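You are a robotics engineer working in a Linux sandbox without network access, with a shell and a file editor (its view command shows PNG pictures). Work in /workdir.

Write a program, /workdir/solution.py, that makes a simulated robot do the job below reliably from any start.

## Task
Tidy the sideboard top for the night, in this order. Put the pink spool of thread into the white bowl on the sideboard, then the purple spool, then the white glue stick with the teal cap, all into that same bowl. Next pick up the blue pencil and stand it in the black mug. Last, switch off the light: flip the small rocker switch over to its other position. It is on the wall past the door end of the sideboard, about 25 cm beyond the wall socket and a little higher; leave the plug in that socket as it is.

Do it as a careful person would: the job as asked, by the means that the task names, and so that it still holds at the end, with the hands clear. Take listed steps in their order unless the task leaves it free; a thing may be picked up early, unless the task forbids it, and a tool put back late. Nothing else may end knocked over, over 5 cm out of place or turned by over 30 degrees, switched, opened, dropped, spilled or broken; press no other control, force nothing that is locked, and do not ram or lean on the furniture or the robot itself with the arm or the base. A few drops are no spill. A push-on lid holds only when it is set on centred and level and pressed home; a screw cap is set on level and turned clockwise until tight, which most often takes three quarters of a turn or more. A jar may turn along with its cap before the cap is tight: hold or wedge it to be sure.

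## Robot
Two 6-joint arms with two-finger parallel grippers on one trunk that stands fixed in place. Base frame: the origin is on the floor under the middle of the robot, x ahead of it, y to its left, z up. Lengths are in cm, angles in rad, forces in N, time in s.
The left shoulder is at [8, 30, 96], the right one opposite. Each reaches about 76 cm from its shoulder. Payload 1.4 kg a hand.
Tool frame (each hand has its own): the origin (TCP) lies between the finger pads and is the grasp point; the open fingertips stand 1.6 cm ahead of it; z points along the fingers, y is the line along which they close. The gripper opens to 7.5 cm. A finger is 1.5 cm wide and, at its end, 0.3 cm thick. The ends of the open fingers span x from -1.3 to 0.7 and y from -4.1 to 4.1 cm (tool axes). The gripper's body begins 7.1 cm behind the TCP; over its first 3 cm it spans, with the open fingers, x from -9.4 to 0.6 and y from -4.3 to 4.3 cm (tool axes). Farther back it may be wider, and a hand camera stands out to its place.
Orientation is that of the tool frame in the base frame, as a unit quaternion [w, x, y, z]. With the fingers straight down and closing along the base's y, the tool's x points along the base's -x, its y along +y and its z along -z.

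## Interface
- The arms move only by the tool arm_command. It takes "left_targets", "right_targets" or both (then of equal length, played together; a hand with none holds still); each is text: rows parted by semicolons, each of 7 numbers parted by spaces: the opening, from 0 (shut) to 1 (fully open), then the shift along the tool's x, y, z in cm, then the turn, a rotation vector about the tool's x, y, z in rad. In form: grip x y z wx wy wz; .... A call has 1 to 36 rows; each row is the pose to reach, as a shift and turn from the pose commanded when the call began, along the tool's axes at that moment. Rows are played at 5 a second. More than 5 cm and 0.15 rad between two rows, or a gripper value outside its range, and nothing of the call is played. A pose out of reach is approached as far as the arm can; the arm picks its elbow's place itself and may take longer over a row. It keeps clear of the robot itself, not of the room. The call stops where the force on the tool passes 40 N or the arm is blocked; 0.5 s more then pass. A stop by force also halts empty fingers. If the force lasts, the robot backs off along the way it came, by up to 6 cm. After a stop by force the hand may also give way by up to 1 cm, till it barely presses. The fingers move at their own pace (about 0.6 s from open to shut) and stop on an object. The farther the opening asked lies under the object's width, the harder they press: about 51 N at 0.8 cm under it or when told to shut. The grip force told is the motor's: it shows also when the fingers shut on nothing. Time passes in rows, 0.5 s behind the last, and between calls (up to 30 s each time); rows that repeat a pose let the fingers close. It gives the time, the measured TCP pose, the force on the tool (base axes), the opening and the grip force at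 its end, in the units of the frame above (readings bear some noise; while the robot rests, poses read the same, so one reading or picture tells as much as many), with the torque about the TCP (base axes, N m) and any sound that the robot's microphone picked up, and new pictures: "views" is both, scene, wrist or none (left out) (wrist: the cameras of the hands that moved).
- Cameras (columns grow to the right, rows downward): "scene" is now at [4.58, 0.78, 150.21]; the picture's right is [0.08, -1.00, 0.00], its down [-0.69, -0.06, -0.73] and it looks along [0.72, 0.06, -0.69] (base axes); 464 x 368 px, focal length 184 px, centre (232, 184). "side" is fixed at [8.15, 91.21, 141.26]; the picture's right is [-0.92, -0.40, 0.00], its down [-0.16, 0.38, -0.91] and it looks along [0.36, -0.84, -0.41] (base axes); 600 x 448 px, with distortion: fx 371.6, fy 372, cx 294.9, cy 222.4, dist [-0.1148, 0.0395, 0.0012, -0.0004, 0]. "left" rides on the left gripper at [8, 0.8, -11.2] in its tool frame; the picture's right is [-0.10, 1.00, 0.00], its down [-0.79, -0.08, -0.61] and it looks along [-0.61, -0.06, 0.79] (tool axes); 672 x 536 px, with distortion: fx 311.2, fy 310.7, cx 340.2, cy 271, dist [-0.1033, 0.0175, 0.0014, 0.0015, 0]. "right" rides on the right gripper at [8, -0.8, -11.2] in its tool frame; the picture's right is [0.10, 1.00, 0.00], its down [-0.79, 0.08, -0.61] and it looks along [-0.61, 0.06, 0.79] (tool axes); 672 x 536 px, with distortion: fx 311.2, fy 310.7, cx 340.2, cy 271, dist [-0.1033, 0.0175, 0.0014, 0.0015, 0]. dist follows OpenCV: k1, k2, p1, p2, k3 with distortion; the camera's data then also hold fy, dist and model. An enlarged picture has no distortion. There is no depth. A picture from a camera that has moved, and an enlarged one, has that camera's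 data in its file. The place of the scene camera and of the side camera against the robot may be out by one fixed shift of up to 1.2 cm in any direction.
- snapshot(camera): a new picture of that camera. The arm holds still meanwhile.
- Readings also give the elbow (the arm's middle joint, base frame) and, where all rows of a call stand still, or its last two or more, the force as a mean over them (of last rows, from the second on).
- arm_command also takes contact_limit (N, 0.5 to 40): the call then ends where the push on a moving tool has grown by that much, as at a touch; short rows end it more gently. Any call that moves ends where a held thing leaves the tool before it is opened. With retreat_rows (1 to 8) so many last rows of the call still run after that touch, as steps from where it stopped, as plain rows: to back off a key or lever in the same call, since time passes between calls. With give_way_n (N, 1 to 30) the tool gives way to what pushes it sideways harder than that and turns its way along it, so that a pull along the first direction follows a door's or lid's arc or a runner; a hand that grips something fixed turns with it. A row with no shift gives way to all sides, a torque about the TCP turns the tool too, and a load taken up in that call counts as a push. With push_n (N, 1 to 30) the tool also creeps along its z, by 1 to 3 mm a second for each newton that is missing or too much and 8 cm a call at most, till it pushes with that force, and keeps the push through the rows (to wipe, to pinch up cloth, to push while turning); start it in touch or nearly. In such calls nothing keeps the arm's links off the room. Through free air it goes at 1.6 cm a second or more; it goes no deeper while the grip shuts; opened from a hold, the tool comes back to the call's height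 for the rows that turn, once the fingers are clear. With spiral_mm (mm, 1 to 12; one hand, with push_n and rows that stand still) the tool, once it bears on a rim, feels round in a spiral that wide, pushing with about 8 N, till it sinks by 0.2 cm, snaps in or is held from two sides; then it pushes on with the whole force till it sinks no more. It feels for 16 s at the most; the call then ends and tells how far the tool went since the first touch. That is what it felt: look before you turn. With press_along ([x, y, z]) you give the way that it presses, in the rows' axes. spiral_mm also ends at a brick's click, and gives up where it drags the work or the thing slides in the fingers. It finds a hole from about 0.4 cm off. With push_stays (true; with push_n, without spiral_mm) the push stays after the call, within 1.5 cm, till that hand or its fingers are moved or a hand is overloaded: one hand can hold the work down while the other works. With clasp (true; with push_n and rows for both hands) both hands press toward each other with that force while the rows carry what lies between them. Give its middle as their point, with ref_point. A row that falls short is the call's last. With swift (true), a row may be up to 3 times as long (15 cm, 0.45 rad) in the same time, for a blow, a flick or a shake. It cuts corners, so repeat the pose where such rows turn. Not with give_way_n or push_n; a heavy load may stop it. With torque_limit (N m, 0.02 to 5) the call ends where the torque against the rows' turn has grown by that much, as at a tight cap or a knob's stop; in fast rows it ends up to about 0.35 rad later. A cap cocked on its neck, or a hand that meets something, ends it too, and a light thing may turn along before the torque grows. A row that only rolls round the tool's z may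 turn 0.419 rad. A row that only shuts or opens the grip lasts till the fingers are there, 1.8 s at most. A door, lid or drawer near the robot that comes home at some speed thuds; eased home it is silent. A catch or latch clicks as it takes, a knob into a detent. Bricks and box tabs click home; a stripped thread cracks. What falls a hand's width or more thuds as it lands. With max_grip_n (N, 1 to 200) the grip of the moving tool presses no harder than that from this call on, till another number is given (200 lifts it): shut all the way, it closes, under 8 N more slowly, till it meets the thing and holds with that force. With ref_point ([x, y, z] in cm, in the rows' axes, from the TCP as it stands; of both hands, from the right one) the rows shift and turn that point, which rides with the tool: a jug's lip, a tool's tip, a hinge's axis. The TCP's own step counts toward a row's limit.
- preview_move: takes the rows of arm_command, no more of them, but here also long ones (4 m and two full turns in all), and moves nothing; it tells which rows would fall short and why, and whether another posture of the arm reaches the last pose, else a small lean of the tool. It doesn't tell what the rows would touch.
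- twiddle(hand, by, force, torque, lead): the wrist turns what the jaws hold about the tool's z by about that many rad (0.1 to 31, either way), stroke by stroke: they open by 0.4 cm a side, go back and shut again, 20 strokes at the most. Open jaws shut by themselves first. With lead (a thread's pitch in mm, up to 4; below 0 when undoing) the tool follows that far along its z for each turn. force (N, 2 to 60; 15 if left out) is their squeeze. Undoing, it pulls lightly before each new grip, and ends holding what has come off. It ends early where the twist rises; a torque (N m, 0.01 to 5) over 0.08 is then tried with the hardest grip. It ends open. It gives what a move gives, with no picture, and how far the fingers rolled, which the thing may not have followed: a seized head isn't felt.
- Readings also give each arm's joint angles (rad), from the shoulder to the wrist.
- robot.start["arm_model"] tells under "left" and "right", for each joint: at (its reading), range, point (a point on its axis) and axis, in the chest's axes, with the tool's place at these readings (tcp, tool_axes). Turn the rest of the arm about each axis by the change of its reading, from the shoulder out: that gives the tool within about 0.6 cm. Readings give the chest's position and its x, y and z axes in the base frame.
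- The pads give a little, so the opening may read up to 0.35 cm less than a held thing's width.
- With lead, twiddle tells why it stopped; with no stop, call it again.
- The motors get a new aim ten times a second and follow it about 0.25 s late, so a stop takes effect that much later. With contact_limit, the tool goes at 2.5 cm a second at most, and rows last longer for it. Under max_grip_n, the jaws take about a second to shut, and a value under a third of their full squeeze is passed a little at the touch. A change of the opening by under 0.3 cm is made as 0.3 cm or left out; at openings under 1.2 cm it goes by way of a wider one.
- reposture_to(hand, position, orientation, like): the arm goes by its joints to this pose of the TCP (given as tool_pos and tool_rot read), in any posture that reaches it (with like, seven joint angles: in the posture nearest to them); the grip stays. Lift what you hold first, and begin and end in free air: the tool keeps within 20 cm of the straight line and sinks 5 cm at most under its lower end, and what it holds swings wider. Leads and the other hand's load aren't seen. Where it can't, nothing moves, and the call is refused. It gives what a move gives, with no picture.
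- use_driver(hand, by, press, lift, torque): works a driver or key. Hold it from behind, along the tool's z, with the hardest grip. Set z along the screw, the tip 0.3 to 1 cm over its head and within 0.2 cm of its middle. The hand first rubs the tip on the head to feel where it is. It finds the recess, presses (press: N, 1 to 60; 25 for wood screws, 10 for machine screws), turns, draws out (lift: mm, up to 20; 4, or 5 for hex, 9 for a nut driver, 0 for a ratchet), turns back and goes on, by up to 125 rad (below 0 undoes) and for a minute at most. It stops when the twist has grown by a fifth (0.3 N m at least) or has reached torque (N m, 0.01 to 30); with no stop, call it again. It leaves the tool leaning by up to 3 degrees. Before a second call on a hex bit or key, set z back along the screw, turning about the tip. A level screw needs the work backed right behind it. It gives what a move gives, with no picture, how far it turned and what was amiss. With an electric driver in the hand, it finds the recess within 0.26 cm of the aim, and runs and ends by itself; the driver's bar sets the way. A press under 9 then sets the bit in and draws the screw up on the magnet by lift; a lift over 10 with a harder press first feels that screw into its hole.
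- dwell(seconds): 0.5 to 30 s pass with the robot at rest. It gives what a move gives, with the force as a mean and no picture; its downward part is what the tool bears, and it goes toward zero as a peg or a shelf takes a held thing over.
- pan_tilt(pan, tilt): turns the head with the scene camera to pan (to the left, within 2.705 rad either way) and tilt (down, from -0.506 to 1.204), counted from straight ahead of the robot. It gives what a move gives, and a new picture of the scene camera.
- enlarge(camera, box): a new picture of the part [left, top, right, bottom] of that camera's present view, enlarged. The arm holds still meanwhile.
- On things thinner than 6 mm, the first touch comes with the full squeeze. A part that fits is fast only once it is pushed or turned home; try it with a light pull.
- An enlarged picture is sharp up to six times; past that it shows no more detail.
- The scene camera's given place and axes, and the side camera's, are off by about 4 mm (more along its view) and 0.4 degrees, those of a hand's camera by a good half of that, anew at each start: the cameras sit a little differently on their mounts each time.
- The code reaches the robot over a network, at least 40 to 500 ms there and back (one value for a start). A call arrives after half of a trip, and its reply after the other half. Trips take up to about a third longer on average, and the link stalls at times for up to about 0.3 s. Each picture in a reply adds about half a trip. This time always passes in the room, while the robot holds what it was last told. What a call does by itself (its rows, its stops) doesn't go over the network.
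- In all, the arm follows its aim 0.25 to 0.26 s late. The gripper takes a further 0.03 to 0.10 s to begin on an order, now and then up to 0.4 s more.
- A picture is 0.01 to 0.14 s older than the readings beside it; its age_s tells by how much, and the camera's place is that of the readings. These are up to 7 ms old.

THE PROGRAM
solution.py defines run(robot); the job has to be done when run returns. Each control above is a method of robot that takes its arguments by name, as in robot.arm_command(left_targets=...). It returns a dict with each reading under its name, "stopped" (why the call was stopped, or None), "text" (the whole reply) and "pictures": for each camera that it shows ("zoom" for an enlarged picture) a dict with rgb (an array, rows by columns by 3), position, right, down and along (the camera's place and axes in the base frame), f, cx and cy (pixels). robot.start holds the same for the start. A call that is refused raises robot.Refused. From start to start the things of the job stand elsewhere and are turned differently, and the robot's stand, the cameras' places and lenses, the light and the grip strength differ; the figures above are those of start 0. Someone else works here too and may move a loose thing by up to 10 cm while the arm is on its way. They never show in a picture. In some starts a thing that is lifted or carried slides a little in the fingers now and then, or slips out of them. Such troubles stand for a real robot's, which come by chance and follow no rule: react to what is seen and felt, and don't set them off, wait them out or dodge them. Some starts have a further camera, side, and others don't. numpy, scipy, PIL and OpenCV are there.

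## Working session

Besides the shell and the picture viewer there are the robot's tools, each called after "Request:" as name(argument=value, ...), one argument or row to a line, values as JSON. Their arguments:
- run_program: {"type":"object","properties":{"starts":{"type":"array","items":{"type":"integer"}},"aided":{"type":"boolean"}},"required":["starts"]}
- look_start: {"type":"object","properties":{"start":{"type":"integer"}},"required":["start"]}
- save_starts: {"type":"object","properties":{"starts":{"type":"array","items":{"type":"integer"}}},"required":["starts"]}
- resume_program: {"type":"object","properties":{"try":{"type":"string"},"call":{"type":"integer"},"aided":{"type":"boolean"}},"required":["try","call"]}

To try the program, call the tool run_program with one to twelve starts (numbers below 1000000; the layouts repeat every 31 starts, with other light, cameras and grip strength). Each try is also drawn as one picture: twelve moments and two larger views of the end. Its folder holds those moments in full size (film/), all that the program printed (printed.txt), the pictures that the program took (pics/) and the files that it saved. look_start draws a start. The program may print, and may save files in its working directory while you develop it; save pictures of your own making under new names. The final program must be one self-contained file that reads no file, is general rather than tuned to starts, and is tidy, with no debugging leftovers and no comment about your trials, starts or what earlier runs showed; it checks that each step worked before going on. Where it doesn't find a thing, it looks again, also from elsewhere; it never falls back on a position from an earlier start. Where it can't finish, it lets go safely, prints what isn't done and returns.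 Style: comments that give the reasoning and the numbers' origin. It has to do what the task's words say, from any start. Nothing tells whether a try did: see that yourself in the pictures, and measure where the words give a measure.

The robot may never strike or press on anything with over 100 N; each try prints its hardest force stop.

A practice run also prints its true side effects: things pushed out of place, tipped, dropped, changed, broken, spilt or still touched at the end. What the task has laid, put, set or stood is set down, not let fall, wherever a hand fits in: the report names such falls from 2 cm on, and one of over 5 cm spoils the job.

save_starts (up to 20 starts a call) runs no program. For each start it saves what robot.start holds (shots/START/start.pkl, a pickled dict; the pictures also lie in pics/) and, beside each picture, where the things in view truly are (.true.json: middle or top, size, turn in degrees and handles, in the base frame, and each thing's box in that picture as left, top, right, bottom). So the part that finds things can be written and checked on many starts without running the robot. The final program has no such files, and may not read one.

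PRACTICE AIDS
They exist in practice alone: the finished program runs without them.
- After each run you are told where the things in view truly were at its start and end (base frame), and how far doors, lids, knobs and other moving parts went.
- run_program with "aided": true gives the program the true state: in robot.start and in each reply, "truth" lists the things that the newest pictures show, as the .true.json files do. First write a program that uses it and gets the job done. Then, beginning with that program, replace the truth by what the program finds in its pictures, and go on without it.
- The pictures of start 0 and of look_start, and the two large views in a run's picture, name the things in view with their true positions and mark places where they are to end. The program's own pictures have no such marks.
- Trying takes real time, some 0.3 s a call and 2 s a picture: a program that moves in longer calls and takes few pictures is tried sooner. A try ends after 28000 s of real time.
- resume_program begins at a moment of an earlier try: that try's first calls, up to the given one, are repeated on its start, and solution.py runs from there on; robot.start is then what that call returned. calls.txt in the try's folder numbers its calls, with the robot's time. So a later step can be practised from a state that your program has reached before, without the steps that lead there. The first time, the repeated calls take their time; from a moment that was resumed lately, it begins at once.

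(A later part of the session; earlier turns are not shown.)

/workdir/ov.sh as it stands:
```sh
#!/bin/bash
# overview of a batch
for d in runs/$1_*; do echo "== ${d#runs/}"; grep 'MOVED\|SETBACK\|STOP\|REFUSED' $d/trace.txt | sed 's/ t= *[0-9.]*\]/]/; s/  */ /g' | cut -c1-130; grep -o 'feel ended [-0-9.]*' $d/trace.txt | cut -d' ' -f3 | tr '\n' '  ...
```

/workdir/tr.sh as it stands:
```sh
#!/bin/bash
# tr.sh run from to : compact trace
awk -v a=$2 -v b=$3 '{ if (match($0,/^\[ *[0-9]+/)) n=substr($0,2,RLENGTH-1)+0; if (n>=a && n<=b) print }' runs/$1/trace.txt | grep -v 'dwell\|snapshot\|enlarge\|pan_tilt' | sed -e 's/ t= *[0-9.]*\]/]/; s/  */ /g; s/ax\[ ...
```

Request:
run_program(
  starts=[14,18,21,22,23,24,25,26],
  aided=true,
)

```text
start 14: the program ran to its end; ended at 270 s after 177 calls; force stops 0; side effects: none; picture: runs/012_start14/film.png
truly, at the start (base frame, cm): thread spool middle [42.2, -5.6, 82.1], turned 82.0 degrees; finished blue flower bowl middle [49.0, 15.0, 83.0], turned 90.0 degrees; thread spool middle [49.2, -4.5, 82.1], turned -95.0 degrees; glue stick middle [40.2, 3.3, 84.8], turned -29.0 degrees; pencil middle [38.9, 20.4, 80.4], turned -89.0 degrees; mug middle [54.5, 46.2, 84.7], turned 4.0 degrees; light switch rocker middle [73.4, -30.0, 119.3], turned to 7.0 degrees (shut -7.0, open 7.0); iron heat dial middle [63.8, 14.5, 88.5], turned to 0.0 degrees (shut 0.0, open 270.0); iron middle [63.8, 16.0, 88.2], turned -90.0 degrees; silicone iron rest middle [63.8, 16.0, 80.3], turned -90.0 degrees; iron cord middle [65.8, -7.7, 73.8]; gift card middle [42.8, 67.0, 80.2], its own corners [[39.5, 73.6, 80.0], [38.6, 60.9, 80.0], [46.1, 60.4, 80.0], [47.0, 73.1, 80.0]], 100% lying open; ink pad middle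 [62.8, 64.0, 80.8], turned -90.0 degrees; top sideboard drawer middle [47.2, 62.0, 63.0], slid to 0.0 (shut 0.0, open 30.8); iron plug middle [73.8, -6.0, 104.0], turned -90.0 degrees
truly, at the end (base frame, cm): thread spool middle [46.6, 15.2, 82.6], turned 110.0 degrees; finished blue flower bowl middle [49.0, 15.0, 83.0], turned 90.0 degrees; thread spool middle [50.4, 13.0, 82.6], turned -144.0 degrees; glue stick middle [50.3, 16.9, 85.3], turned -11.0 degrees; pencil middle [51.5, 47.6, 87.8], turned -34.0 degrees; mug middle [54.5, 46.2, 84.7], turned 4.0 degrees; light switch rocker middle [73.4, -30.0, 119.3], turned to -7.0 degrees (shut -7.0, open 7.0); gift card middle [42.8, 67.0, 80.2], its own corners [[39.5, 73.6, 80.0], [38.6, 60.9, 80.0], [46.1, 60.4, 80.0], [47.0, 73.1, 80.0]], 100% lying open; ink pad middle [62.8, 64.0, 80.8], turned -90.0 degrees
truly, parts that move: light switch rocker turns from -7 (shut) to 7 (open) degrees: 7 at the start, -7 to 7 on the way, -7 at the end; iron heat dial turns from 0 (shut) to 270 (open) degrees: 0 at the start, 0 to 0 on the way, 0 at the end; top sideboard drawer slides from 0 (shut) to 308 (open) mm: 0 at the start, 0 to 0 on the way, 0 at the end; right sideboard door turns from 0 (shut) to 108 (open) degrees: 0 at the start, 0 to 0 on the way, 0 at the end; hole punch lever turns from 0 (shut) to 16 (open) degrees: -0 at the start, -0 to -0 on the way, -0 at the end
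All done.

start 18: the program ran to its end; ended at 285 s after 177 calls; force stops 0; side effects: none; picture: runs/012_start18/film.png
truly, at the start (base frame, cm): thread spool middle [45.5, -7.4, 82.1], turned 49.0 degrees; finished blue flower bowl middle [48.7, 8.3, 83.0], turned 3.0 degrees; thread spool middle [39.7, -9.8, 82.1], turned -99.0 degrees; glue stick middle [45.3, -13.8, 84.8], turned 100.0 degrees; pencil middle [35.0, 7.3, 80.4], turned -89.0 degrees; mug middle [64.2, 28.4, 84.7], turned 23.0 degrees; light switch rocker middle [73.4, -40.0, 119.3], turned to 7.0 degrees (shut -7.0, open 7.0); gift card middle [42.8, 57.0, 80.2], its own corners [[39.5, 63.6, 80.0], [38.6, 50.9, 80.0], [46.1, 50.4, 80.0], [47.0, 63.1, 80.0]], 100% lying open; iron cord middle [65.8, -17.7, 73.8]; ink pad middle [62.8, 54.0, 80.8], turned -90.0 degrees; top sideboard drawer middle [47.2, 52.0, 63.0], slid to 0.0 (shut 0.0, open 30.8); silicone iron rest middle [63.8, 6.0, 80.3], turned -90.0 degrees; iron heat dial middle [63.8, 4.5, 88.5], turned to 0.0 degrees (shut 0.0, open 270.0); iron middle [63.8, 6.0, 88.2], turned -90.0 degrees; iron plug middle [73.8, -16.0, 104.0], turned -90.0 degrees; craft stamp middle [64.8, 66.0, 83.9], turned -90.0 degrees
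truly, at the end (base frame, cm): thread spool middle [46.4, 8.6, 82.6], turned 153.0 degrees; finished blue flower bowl middle [49.1, 8.5, 83.0], turned 2.0 degrees; thread spool middle [50.2, 6.7, 82.6], turned -113.0 degrees; glue stick middle [50.2, 11.1, 85.3], turned 118.0 degrees; pencil middle [63.1, 24.9, 88.6], turned -111.0 degrees; mug middle [64.2, 28.4, 84.7], turned 23.0 degrees; light switch rocker middle [73.4, -40.0, 119.3], turned to -7.0 degrees (shut -7.0, open 7.0); ink pad middle [62.8, 54.0, 80.8], turned -90.0 degrees; iron plug middle [73.8, -16.0, 104.0], turned -90.0 degrees; iron cord middle [65.8, -17.7, 73.8]
truly, parts that move: light switch rocker turns from -7 (shut) to 7 (open) degrees: 7 at the start, -7 to 7 on the way, -7 at the end; top sideboard drawer slides from 0 (shut) to 308 (open) mm: 0 at the start, 0 to 0 on the way, 0 at the end; iron heat dial turns from 0 (shut) to 270 (open) degrees: 0 at the start, 0 to 0 on the way, 0 at the end; right sideboard door turns from 0 (shut) to 108 (open) degrees: 0 at the start, 0 to 0 on the way, 0 at the end
All done.

start 21: the program ran to its end; ended at 294 s after 180 calls; force stops 0; side effects: none; picture: runs/012_start21/film.png
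truly, at the start (base frame, cm): thread spool middle [38.0, -3.7, 82.1], turned -60.0 degrees; finished blue flower bowl middle [44.0, 10.0, 83.0], turned 90.0 degrees; thread spool middle [43.4, -4.9, 82.1], turned 50.0 degrees; glue stick middle [34.0, 3.2, 84.8], turned -103.0 degrees; pencil middle [33.3, 27.3, 80.4], turned 107.0 degrees; mug middle [49.2, 34.2, 84.7], turned 104.0 degrees; light switch rocker middle [68.4, -35.0, 119.3], turned to 7.0 degrees (shut -7.0, open 7.0); iron heat dial middle [58.8, 9.5, 88.5], turned to 0.0 degrees (shut 0.0, open 270.0); silicone iron rest middle [58.8, 11.0, 80.3], turned -90.0 degrees; iron middle [58.8, 11.0, 88.2], turned -90.0 degrees; iron cord middle [60.8, -12.7, 73.8]; ink pad middle [57.8, 59.0, 80.8], turned -90.0 degrees; top sideboard drawer middle [42.2, 57.0, 63.0], slid to 0.0 (shut 0.0, open 30.8); iron plug middle [68.8, -11.0, 104.0], turned -90.0 degrees
truly, at the end (base frame, cm): thread spool middle [42.1, 10.8, 82.6], turned -55.0 degrees; finished blue flower bowl middle [44.0, 10.0, 83.0], turned 90.0 degrees; thread spool middle [45.9, 11.2, 82.6], turned 81.0 degrees; glue stick middle [44.3, 7.5, 85.3], turned -79.0 degrees; pencil middle [50.0, 34.4, 87.9], turned 86.0 degrees; mug middle [49.2, 34.2, 84.7], turned 104.0 degrees; light switch rocker middle [68.4, -35.0, 119.3], turned to -7.0 degrees (shut -7.0, open 7.0); ink pad middle [57.8, 59.0, 80.8], turned -90.0 degrees; iron plug middle [68.8, -11.0, 104.0], turned -90.0 degrees
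truly, parts that move: light switch rocker turns from -7 (shut) to 7 (open) degrees: 7 at the start, -7 to 7 on the way, -7 at the end; iron heat dial turns from 0 (shut) to 270 (open) degrees: 0 at the start, 0 to 0 on the way, 0 at the end; top sideboard drawer slides from 0 (shut) to 308 (open) mm: 0 at the start, 0 to 0 on the way, 0 at the end; right sideboard door turns from 0 (shut) to 108 (open) degrees: 0 at the start, 0 to 0 on the way, 0 at the end
All done.

start 22: the program ran to its end; ended at 348 s after 255 calls; force stops 0; side effects: none; picture: runs/012_start22/film.png
truly, at the start (base frame, cm): thread spool middle [45.1, -5.1, 82.1], turned -179.0 degrees; finished blue flower bowl middle [44.0, 10.0, 83.0], turned 90.0 degrees; thread spool middle [39.2, -5.0, 82.1], turned -152.0 degrees; glue stick middle [33.9, -0.7, 84.8], turned 129.0 degrees; pencil middle [36.9, 26.7, 80.4], turned -107.0 degrees; mug middle [55.0, 36.3, 84.7], turned -8.0 degrees; light switch rocker middle [68.4, -35.0, 119.3], turned to 7.0 degrees (shut -7.0, open 7.0); iron heat dial middle [58.8, 9.5, 88.5], turned to 0.0 degrees (shut 0.0, open 270.0); silicone iron rest middle [58.8, 11.0, 80.3], turned -90.0 degrees; iron middle [58.8, 11.0, 88.2], turned -90.0 degrees; iron cord middle [60.8, -12.7, 73.8]; gift card middle [37.8, 62.0, 80.2], its own corners [[34.5, 68.6, 80.0], [33.6, 55.9, 80.0], [41.1, 55.4, 80.0], [42.0, 68.1, 80.0]], 100% lying open; ink pad middle [57.8, 59.0, 80.8], turned -90.0 degrees; iron plug middle [68.8, -11.0, 104.0], turned -90.0 degrees; top sideboard drawer middle [42.2, 57.0, 63.0], slid to 0.0 (shut 0.0, open 30.8)
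truly, at the end (base frame, cm): thread spool middle [42.2, 8.9, 82.6], turned 177.0 degrees; finished blue flower bowl middle [44.0, 10.0, 83.0], turned 90.0 degrees; thread spool middle [44.1, 11.9, 82.6], turned 165.0 degrees; glue stick middle [46.4, 8.7, 85.3], turned 150.0 degrees; pencil middle [52.3, 38.2, 87.8], turned -46.0 degrees; mug middle [55.0, 36.3, 84.7], turned -8.0 degrees; light switch rocker middle [68.4, -35.0, 119.3], turned to -7.0 degrees (shut -7.0, open 7.0); gift card middle [37.8, 62.0, 80.2], its own corners [[34.5, 68.6, 80.0], [33.6, 55.9, 80.0], [41.1, 55.4, 80.0], [42.0, 68.1, 80.0]], 100% lying open; ink pad middle [57.8, 59.0, 80.8], turned -90.0 degrees; iron plug middle [68.8, -11.0, 104.0], turned -90.0 degrees; craft stamp middle [59.8, 71.0, 83.9], turned -90.0 degrees; iron cord middle [60.8, -12.7, 73.8]
truly, parts that move: light switch rocker turns from -7 (shut) to 7 (open) degrees: 7 at the start, -7 to 7 on the way, -7 at the end; iron heat dial turns from 0 (shut) to 270 (open) degrees: 0 at the start, 0 to 0 on the way, 0 at the end; top sideboard drawer slides from 0 (shut) to 308 (open) mm: 0 at the start, 0 to 0 on the way, 0 at the end; right sideboard door turns from 0 (shut) to 108 (open) degrees: 0 at the start, 0 to 0 on the way, 0 at the end
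Setback with the purple spool: the purple spool doesn't stay in one place
All done.

start 23: the program ran to its end; ended at 299 s after 203 calls; force stops 0; side effects: none; picture: runs/012_start23/film.png
truly, at the start (base frame, cm): thread spool middle [49.8, -10.2, 82.1], turned 112.0 degrees; finished blue flower bowl middle [49.0, 5.0, 83.0], turned 90.0 degrees; thread spool middle [37.5, -15.8, 82.1], turned -24.0 degrees; glue stick middle [37.8, -9.6, 84.8], turned 79.0 degrees; pencil middle [37.4, 11.1, 80.4], turned 71.0 degrees; mug middle [42.6, 29.9, 84.7], turned 59.0 degrees; light switch rocker middle [73.4, -40.0, 119.3], turned to 7.0 degrees (shut -7.0, open 7.0); gift card middle [42.8, 57.0, 80.2], its own corners [[39.5, 63.6, 80.0], [38.6, 50.9, 80.0], [46.1, 50.4, 80.0], [47.0, 63.1, 80.0]], 100% lying open; iron cord middle [65.8, -17.7, 73.8]; top sideboard drawer middle [47.2, 52.0, 63.0], slid to 0.0 (shut 0.0, open 30.8); iron plug middle [73.8, -16.0, 104.0], turned -90.0 degrees; ink pad middle [62.8, 54.0, 80.8], turned -90.0 degrees; silicone iron rest middle [63.8, 6.0, 80.3], turned -90.0 degrees; iron heat dial middle [63.8, 4.5, 88.5], turned to 0.0 degrees (shut 0.0, open 270.0); iron middle [63.8, 6.0, 88.2], turned -90.0 degrees
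truly, at the end (base frame, cm): thread spool middle [47.9, 3.1, 82.6], turned 140.0 degrees; finished blue flower bowl middle [49.0, 5.0, 83.0], turned 90.0 degrees; thread spool middle [47.6, 6.7, 82.6], turned 36.0 degrees; glue stick middle [51.3, 6.0, 85.3], turned 99.0 degrees; pencil middle [46.1, 25.6, 87.7], turned -73.0 degrees; mug middle [47.6, 25.3, 84.7], turned 58.0 degrees; light switch rocker middle [73.4, -40.0, 119.3], turned to -7.0 degrees (shut -7.0, open 7.0); gift card middle [42.8, 57.0, 80.2], its own corners [[39.5, 63.6, 80.0], [38.6, 50.9, 80.0], [46.1, 50.4, 80.0], [47.0, 63.1, 80.0]], 100% lying open; stained plywood gift tag middle [42.8, 74.0, 80.1], turned -81.0 degrees; ink pad middle [62.8, 54.0, 80.8], turned -90.0 degrees; iron plug middle [73.8, -16.0, 104.0], turned -90.0 degrees
truly, parts that move: light switch rocker turns from -7 (shut) to 7 (open) degrees: 7 at the start, -7 to 7 on the way, -7 at the end; top sideboard drawer slides from 0 (shut) to 308 (open) mm: 0 at the start, 0 to 0 on the way, 0 at the end; iron heat dial turns from 0 (shut) to 270 (open) degrees: 0 at the start, 0 to 0 on the way, 0 at the end; right sideboard door turns from 0 (shut) to 108 (open) degrees: 0 at the start, 0 to 0 on the way, 0 at the end
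All done.

start 24: the program ran to its end; ended at 282 s after 174 calls; force stops 0; side effects: none; picture: runs/012_start24/film.png
truly, at the start (base frame, cm): thread spool middle [52.7, 0.8, 82.1], turned 3.0 degrees; finished blue flower bowl middle [54.0, 15.0, 83.0], turned 90.0 degrees; thread spool middle [39.5, 0.7, 82.1], turned -14.0 degrees; glue stick middle [47.0, -5.5, 84.8], turned -132.0 degrees; pencil middle [43.0, 37.5, 80.4], turned -140.0 degrees; mug middle [59.7, 37.8, 84.7], turned -28.0 degrees; light switch rocker middle [78.4, -30.0, 119.3], turned to 7.0 degrees (shut -7.0, open 7.0); iron heat dial middle [68.8, 14.5, 88.5], turned to 0.0 degrees (shut 0.0, open 270.0); iron middle [68.8, 16.0, 88.2], turned -90.0 degrees; silicone iron rest middle [68.8, 16.0, 80.3], turned -90.0 degrees; gift card middle [47.8, 67.0, 80.2], its own corners [[44.5, 73.6, 80.0], [43.6, 60.9, 80.0], [51.1, 60.4, 80.0], [52.0, 73.1, 80.0]], 100% lying open; iron cord middle [70.8, -7.7, 73.8]; top sideboard drawer middle [52.2, 62.0, 63.0], slid to 0.0 (shut 0.0, open 30.8); ink pad middle [67.8, 64.0, 80.8], turned -90.0 degrees
truly, at the end (base frame, cm): thread spool middle [52.1, 15.2, 82.6], turned 35.0 degrees; finished blue flower bowl middle [54.0, 15.0, 83.0], turned 90.0 degrees; thread spool middle [55.2, 17.3, 82.6], turned 71.0 degrees; glue stick middle [56.6, 13.6, 85.3], turned -108.0 degrees; pencil middle [57.3, 41.4, 88.8], turned 117.0 degrees; mug middle [59.7, 37.8, 84.7], turned -28.0 degrees; light switch rocker middle [78.4, -30.0, 119.3], turned to -7.0 degrees (shut -7.0, open 7.0); gift card middle [47.8, 67.0, 80.2], its own corners [[44.5, 73.6, 80.0], [43.6, 60.9, 80.0], [51.1, 60.4, 80.0], [52.0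, 73.1, 80.0]], 100% lying open; stained plywood gift tag middle [47.8, 84.0, 80.1], turned -81.0 degrees
truly, parts that move: light switch rocker turns from -7 (shut) to 7 (open) degrees: 7 at the start, -7 to 7 on the way, -7 at the end; iron heat dial turns from 0 (shut) to 270 (open) degrees: 0 at the start, 0 to 0 on the way, 0 at the end; top sideboard drawer slides from 0 (shut) to 308 (open) mm: 0 at the start, 0 to 0 on the way, 0 at the end; right sideboard door turns from 0 (shut) to 108 (open) degrees: 0 at the start, 0 to 0 on the way, 0 at the end
All done.

start 25: the program ran to its end; ended at 275 s after 177 calls; force stops 0; side effects: none; picture: runs/012_start25/film.png
truly, at the start (base frame, cm): thread spool middle [49.4, -4.9, 82.1], turned 143.0 degrees; finished blue flower bowl middle [49.7, 16.9, 83.0], turned 91.0 degrees; thread spool middle [55.7, -1.8, 82.1], turned 74.0 degrees; glue stick middle [34.1, -2.1, 84.8], turned 95.0 degrees; pencil middle [36.2, 34.0, 80.4], turned 85.0 degrees; mug middle [52.5, 44.9, 84.7], turned 159.0 degrees; light switch rocker middle [73.4, -30.0, 119.3], turned to 7.0 degrees (shut -7.0, open 7.0); iron heat dial middle [63.8, 14.5, 88.5], turned to 0.0 degrees (shut 0.0, open 270.0); iron middle [63.8, 16.0, 88.2], turned -90.0 degrees; silicone iron rest middle [63.8, 16.0, 80.3], turned -90.0 degrees; iron cord middle [65.8, -7.7, 73.8]; gift card middle [42.8, 67.0, 80.2], its own corners [[39.5, 73.6, 80.0], [38.6, 60.9, 80.0], [46.1, 60.4, 80.0], [47.0, 73.1, 80.0]], 100% lying open; ink pad middle [62.8, 64.0, 80.8], turned -90.0 degrees; top sideboard drawer middle [47.2, 62.0, 63.0], slid to 0.0 (shut 0.0, open 30.8); iron plug middle [73.8, -6.0, 104.0], turned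 -90.0 degrees
truly, at the end (base frame, cm): thread spool middle [48.0, 17.0, 82.6], turned -165.0 degrees; finished blue flower bowl middle [49.7, 16.9, 83.0], turned 91.0 degrees; thread spool middle [50.7, 18.8, 82.6], turned 89.0 degrees; glue stick middle [52.3, 16.0, 85.3], turned 127.0 degrees; pencil middle [52.9, 46.8, 88.8], turned 125.0 degrees; mug middle [52.5, 44.9, 84.7], turned 159.0 degrees; light switch rocker middle [73.4, -30.0, 119.3], turned to -7.0 degrees (shut -7.0, open 7.0); gift card middle [42.8, 67.0, 80.2], its own corners [[39.5, 73.6, 80.0], [38.6, 60.9, 80.0], [46.1, 60.4, 80.0], [47.0, 73.1, 80.0]], 100% lying open; ink pad middle [62.8, 64.0, 80.8], turned -90.0 degrees
truly, parts that move: light switch rocker turns from -7 (shut) to 7 (open) degrees: 7 at the start, -7 to 7 on the way, -7 at the end; iron heat dial turns from 0 (shut) to 270 (open) degrees: 0 at the start, 0 to 0 on the way, 0 at the end; top sideboard drawer slides from 0 (shut) to 308 (open) mm: 0 at the start, 0 to 0 on the way, 0 at the end; right sideboard door turns from 0 (shut) to 108 (open) degrees: 0 at the start, 0 to 0 on the way, 0 at the end
All done.

start 26: the program ran to its end; ended at 269 s after 181 calls; force stops 0; side effects: none; picture: runs/012_start26/film.png
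truly, at the start (base frame, cm): thread spool middle [52.6, -1.7, 82.1], turned -161.0 degrees; finished blue flower bowl middle [49.0, 10.0, 83.0], turned 90.0 degrees; thread spool middle [54.5, -10.2, 82.1], turned 124.0 degrees; glue stick middle [41.5, -0.5, 84.8], turned -165.0 degrees; pencil middle [38.8, 18.1, 80.4], turned 100.0 degrees; mug middle [49.4, 30.7, 84.7], turned -90.0 degrees; light switch rocker middle [73.4, -35.0, 119.3], turned to 7.0 degrees (shut -7.0, open 7.0); iron heat dial middle [63.8, 9.5, 88.5], turned to 0.0 degrees (shut 0.0, open 270.0); silicone iron rest middle [63.8, 11.0, 80.3], turned -90.0 degrees; iron middle [63.8, 11.0, 88.2], turned -90.0 degrees; gift card middle [42.8, 62.0, 80.2], its own corners [[39.5, 68.6, 80.0], [38.6, 55.9, 80.0], [46.1, 55.4, 80.0], [47.0, 68.1, 80.0]], 100% lying open; iron cord middle [65.8, -12.7, 73.8]; ink pad middle [62.8, 59.0, 80.8], turned -90.0 degrees; top sideboard drawer middle [47.2, 57.0, 63.0], slid to 0.0 (shut 0.0, open 30.8); iron plug middle [73.8, -11.0, 104.0], turned -90.0 degrees
truly, at the end (base frame, cm): thread spool middle [48.7, 12.5, 82.6], turned -149.0 degrees; finished blue flower bowl middle [49.0, 10.0, 83.0], turned 90.0 degrees; thread spool middle [51.3, 8.9, 82.6], turned 90.0 degrees; glue stick middle [47.5, 9.0, 85.3], turned -130.0 degrees; pencil middle [49.4, 35.4, 88.8], turned 102.0 degrees; mug middle [49.4, 30.7, 84.7], turned -90.0 degrees; light switch rocker middle [73.4, -35.0, 119.3], turned to -7.0 degrees (shut -7.0, open 7.0); ink pad middle [62.8, 59.0, 80.8], turned -90.0 degrees
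truly, parts that move: light switch rocker turns from -7 (shut) to 7 (open) degrees: 7 at the start, -7 to 7 on the way, -7 at the end; iron heat dial turns from 0 (shut) to 270 (open) degrees: 0 at the start, 0 to 0 on the way, 0 at the end; top sideboard drawer slides from 0 (shut) to 308 (open) mm: 0 at the start, 0 to 0 on the way, 0 at the end; right sideboard door turns from 0 (shut) to 108 (open) degrees: 0 at the start, 0 to 0 on the way, 0 at the end
All done.
```

```bash
cd /workdir; ./ov.sh 012; ./tr.sh 012_start22 45 125 | grep -v '^ \| rows=' | cut -c1-150 | head -70
```

```text
== 012_start14
[ 94] MOVED glue stick [40.2, 3.3, 84.8] [40.4, 3.5, 84.9] z [80.0, 89.7] [80.0, 89.7] tilt 0
[147] MOVED pencil [53.7, 48.2, 89.1] [52.4, 48.7, 88.4] z [80.6, 97.5] [80.5, 96.2] tilt 113
[148] MOVED pencil [52.4, 48.7, 88.4] [51.5, 47.6, 87.8] z [80.5, 96.2] [80.5, 95.0] tilt 124
0.56 0.44 -0.04 1.01 -1.24 -0.04 
== 012_start18
[ 43] MOVED pink spool [46.6, 8.3, 82.8] [46.1, 8.3, 82.6] z [80.4, 85.3] [80.5, 84.8] tilt 0
[107] MOVED pink spool [46.1, 8.3, 82.6] [46.4, 8.6, 82.6] z [80.5, 84.8] [80.5, 84.8] tilt 0
[107] MOVED purple spool [50.0, 6.5, 82.6] [50.2, 6.7, 82.6] z [80.5, 84.8] [80.5, 84.8] tilt 0
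[107] MOVED bowl [48.8, 8.3, 83.0] [49.1, 8.5, 83.0] z [80.0, 86.1] [80.0, 86.1] tilt 0
[146] MOVED pencil [64.4, 26.0, 89.1] [63.1, 24.9, 88.6] z [80.7, 97.6] [80.6, 96.7] tilt 107
0.47 0.53 -1.13 0.65 -1.40 0.16 
== 012_start21
[ 77] MOVED pink spool [42.4, 10.8, 82.6] [42.1, 10.8, 82.6] z [80.5, 84.8] [80.5, 84.8] tilt 0
[149] MOVED pencil [50.0, 34.0, 89.1] [50.0, 34.4, 87.9] z [80.6, 97.6] [80.6, 95.1] tilt 76
0.47 0.05 -0.00 0.35 -1.01 0.29 
== 012_start22
[123] SETBACK pick the purple spool doesn't stay in one place
[204] MOVED pencil [36.9, 26.7, 80.4] [37.6, 26.4, 80.4] z [80.0, 80.8] [79.9, 80.9] tilt 21
[225] MOVED pencil [53.3, 38.7, 89.1] [52.3, 38.2, 87.8] z [80.6, 97.6] [80.5, 95.0] tilt 125
0.00 0.52 0.08 -0.66 0.81 -0.10 
== 012_start23
[ 79] MOVED purple spool [48.1, 6.8, 82.7] [47.6, 6.7, 82.6] z [80.5, 84.9] [80.5, 84.8] tilt 0
[120] MOVED mug [42.6, 29.9, 84.7] [47.6, 25.3, 84.7] z [80.0, 89.5] [80.0, 89.5] tilt 0
[171] MOVED pencil [47.0, 25.3, 89.1] [46.6, 26.4, 88.4] z [80.6, 97.5] [80.5, 96.2] tilt 102
[172] MOVED pencil [46.6, 26.4, 88.4] [46.1, 25.6, 87.7] z [80.5, 96.2] [80.5, 95.0] tilt 108
0.10 -0.09 -0.21 0.18 -0.05 0.47 
== 012_start24
[ 74] MOVED purple spool [55.4, 17.1, 82.6] [55.2, 17.3, 82.6] z [80.5, 84.8] [80.5, 84.8] tilt 0
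[125] MOVED pencil [43.0, 37.5, 80.4] [42.0, 38.7, 80.4] z [79.9, 80.8] [79.9, 80.9] tilt 33
[144] MOVED pencil [58.1, 40.5, 89.1] [57.3, 41.4, 88.8] z [80.6, 97.6] [80.6, 97.0] tilt 107
0.17 0.12 -0.08 0.57 -1.13 -0.10 
== 012_start25
[ 63] MOVED purple spool [55.7, -1.8, 82.1] [55.8, -2.1, 82.2] z [80.0, 84.3] [80.0, 84.3] tilt 0
[ 78] MOVED purple spool [50.8, 18.8, 84.1] [50.7, 18.8, 82.6] z [81.9, 86.2] [80.5, 84.8] tilt 0
[128] MOVED pencil [36.2, 34.0, 80.4] [35.7, 34.0, 80.4] z [80.0, 80.8] [79.9, 80.9] tilt 22
[147] MOVED pencil [53.8, 46.2, 89.1] [52.9, 46.8, 88.8] z [80.7, 97.6] [80.7, 97.0] tilt 89
0.44 -1.51 -0.37 0.72 -0.65 -0.20 
== 012_start26
[ 47] MOVED pink spool [49.0, 12.5, 82.6] [48.7, 12.5, 82.6] z [80.5, 84.8] [80.5, 84.8] tilt 0
[150] MOVED pencil [49.8, 34.4, 89.1] [49.4, 35.4, 88.8] z [80.7, 97.6] [80.6, 97.0] tilt 93
0.32 0.14 -0.23 -0.06 -1.05 0.13 
[ 48] survey missing=[]
[ 48] put_away pink spool -> True (2.5s)
[ 48] ======== purple spool
[ 48] plan_grasp left [38.69 -5.74 83.1 ] yt(-40, 20) $1.29 
[ 48] travel left [42.8 9.7 94.4] yt(-29, 30)
[ 51] look twist=[ 0.78 -3.35 -0.85] bias=[-0.5 -1.1 -1.1 -1.1 -1. 0.3] yt(-29, 30) 
[ 51] measure bowl: [44.63 10.2 82.04] s0.89 err[ 0.63 0.2 -0.96] 
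[ 51] register bowl moved=False offset=[-0.83 -1.05 1.01] 
[ 51] plan_grasp left [38.69 -5.74 83.1 ] yt(-40, 20) $0.99 
[ 51] travel left [38.69 -5.74 90.1 ] yt(-40, 20)
[ 54] look twist=[ 1.03 -3.2 -1.07] bias=[-0.5 -1.1 -1.1 -1.1 -0.9 0.4] yt(-40, 20) 
[ 54] spool_top [ 0.54 -0. -0. ] 
[ 55] size_up purple spool: None from purple spool: [39.46 -5.93 82.15] s0.90 err[ 0.26 -0.93 0.05] 
[ 55] register purple spool moved=False offset=[-1.37 -1.05 1.01] 
[ 55] notice False 
[ 55] inspect moved=False purple spool: [38.92 -5.93 82.15] s0.90 err[-0.28 -0.93 0.05] 
[ 55] descend left [38.69 -5.74 83.1 ] yt(-40, 20) $0.99
[ 59] look twist=[ 1.09 -3.28 -1. ] bias=[-0.5 -1.1 -1.1 -1.1 -0.9 0.4] yt(-40, 21) 
[ 59] spool_top None 
[ 59] still_shows False 
[ 59] descend -> False held=None 
[ 62] look twist=[ 0.9 -3.14 -0.96] bias=[-0.5 -1.1 -1.1 -1.1 -0.7 0.3] yt(-40, 19) 
[ 62] spool_top [ 0.18 0. -0. ] 
[ 63] size_up purple spool: None from purple spool: [39.1 -5.93 82.15] s0.90 err[-0.1 -0.93 0.05] 
[ 63] register purple spool moved=False offset=[-1.55 -1.05 1.01] 
[ 63] notice False 
[ 63] inspect moved=False purple spool: [38.92 -5.93 82.15] s0.90 err[-0.28 -0.93 0.05] 
[ 63] plan_grasp left [38.69 -5.74 83.1 ] yt(-40, 20) $0.99 
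[ 63] travel left [38.69 -5.74 90.1 ] yt(-40, 20)
[ 66] look twist=[ 0.79 -3.05 -0.77] bias=[-0.4 -1. -1. -1. -0.7 0.2] yt(-40, 20) 
[ 66] spool_top [ 0. 0.18 -0. ] 
[ 67] size_up purple spool: None from purple spool: [38.92 -5.75 82.15] s0.90 err[-0.28 -0.75 0.05] 
[ 67] register purple spool moved=False offset=[-1.55 -1.23 1.01] 
[ 67] notice False 
[ 67] inspect moved=False purple spool: [38.92 -5.93 82.15] s0.90 err[-0.28 -0.93 0.05] 
[ 67] descend left [38.69 -5.74 83.1 ] yt(-40, 20) $0.99
[ 71] look twist=[ 0.81 -2.98 -0.7 ] bias=[-0.4 -1. -1. -1. -0.7 0.2] yt(-40, 21) 
[ 71] spool_top None 
[ 71] still_shows False 
[ 71] descend -> False held=None 
[ 74] look twist=[ 0.71 -2.9 -0.67] bias=[-0.4 -1. -1. -1. -0.6 0.2] yt(-40, 20) 
[ 74] spool_top [ 0. -0.06 -0. ] 
[ 75] size_up purple spool: None from purple spool: [38.92 -5.99 82.15] s0.90 err[-0.28 -0.99 0.05] 
[ 75] register purple spool moved=False offset=[-1.55 -1.17 1.01] 
[ 75] notice False 
[ 75] inspect moved=False purple spool: [38.92 -5.93 82.15] s0.90 err[-0.28 -0.93 0.05] 
[ 75] plan_grasp left [38.69 -5.74 83.1 ] yt(-40, 20) $0.99 
[ 75] travel left [38.69 -5.74 90.1 ] yt(-40, 20)
[ 78] look twist=[ 0.65 -2.88 -0.91] bias=[-0.5 -1. -1. -1. -0.6 0.3] yt(-40, 20) 
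[ 78] spool_top [-0.18 -0.06 -0. ] 
[ 79] size_up purple spool: None from purple spool: [38.74 -5.99 82.15] s0.90 err[-0.46 -0.99 0.05] 
[ 79] register purple spool moved=False offset=[-1.37 -1.11 1.01] 
[ 79] notice False 
[ 79] inspect moved=False purple spool: [38.92 -5.93 82.15] s0.90 err[-0.28 -0.93 0.05] 
[ 79] descend left [38.69 -5.74 83.1 ] yt(-40, 20) $0.99
[ 83] look twist=[ 0.7 -3.05 -0.95] bias=[-0.5 -1. -1. -1. -0.6 0.3] yt(-40, 21) 
[ 83] spool_top None 
[ 83] still_shows False 
[ 83] descend -> False held=None 
[ 86] look twist=[ 0.66 -2.84 -0.89] bias=[-0.5 -1. -1. -1. -0.6 0.3] yt(-40, 19) 
[ 86] spool_top [ 0.06 -0.12 -0. ] 
[ 87] size_up purple spool: None from purple spool: [38.98 -6.05 82.15] s0.90 err[-0.22 -1.05 0.05] 
[ 87] register purple spool moved=False offset=[-1.43 -0.99 1.01] 
[ 87] notice False 
[ 87] inspect moved=False purple spool: [38.92 -5.93 82.15] s0.90 err[-0.28 -0.93 0.05] 
[ 87] plan_grasp left [38.69 -5.74 83.1 ] yt(-40, 20) $0.99 
[ 87] travel left [38.69 -5.74 90.1 ] yt(-40, 20)
[ 90] look twist=[ 0.73 -3. -0.98] bias=[-0.5 -1. -1. -1. -0.6 0.4] yt(-40, 20) 
[ 90] spool_top [-0.06 0.12 -0. ] 
[ 91] size_up purple spool: None from purple spool: [38.86 -5.81 82.15] s0.90 err[-0.34 -0.81 0.05] 
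```

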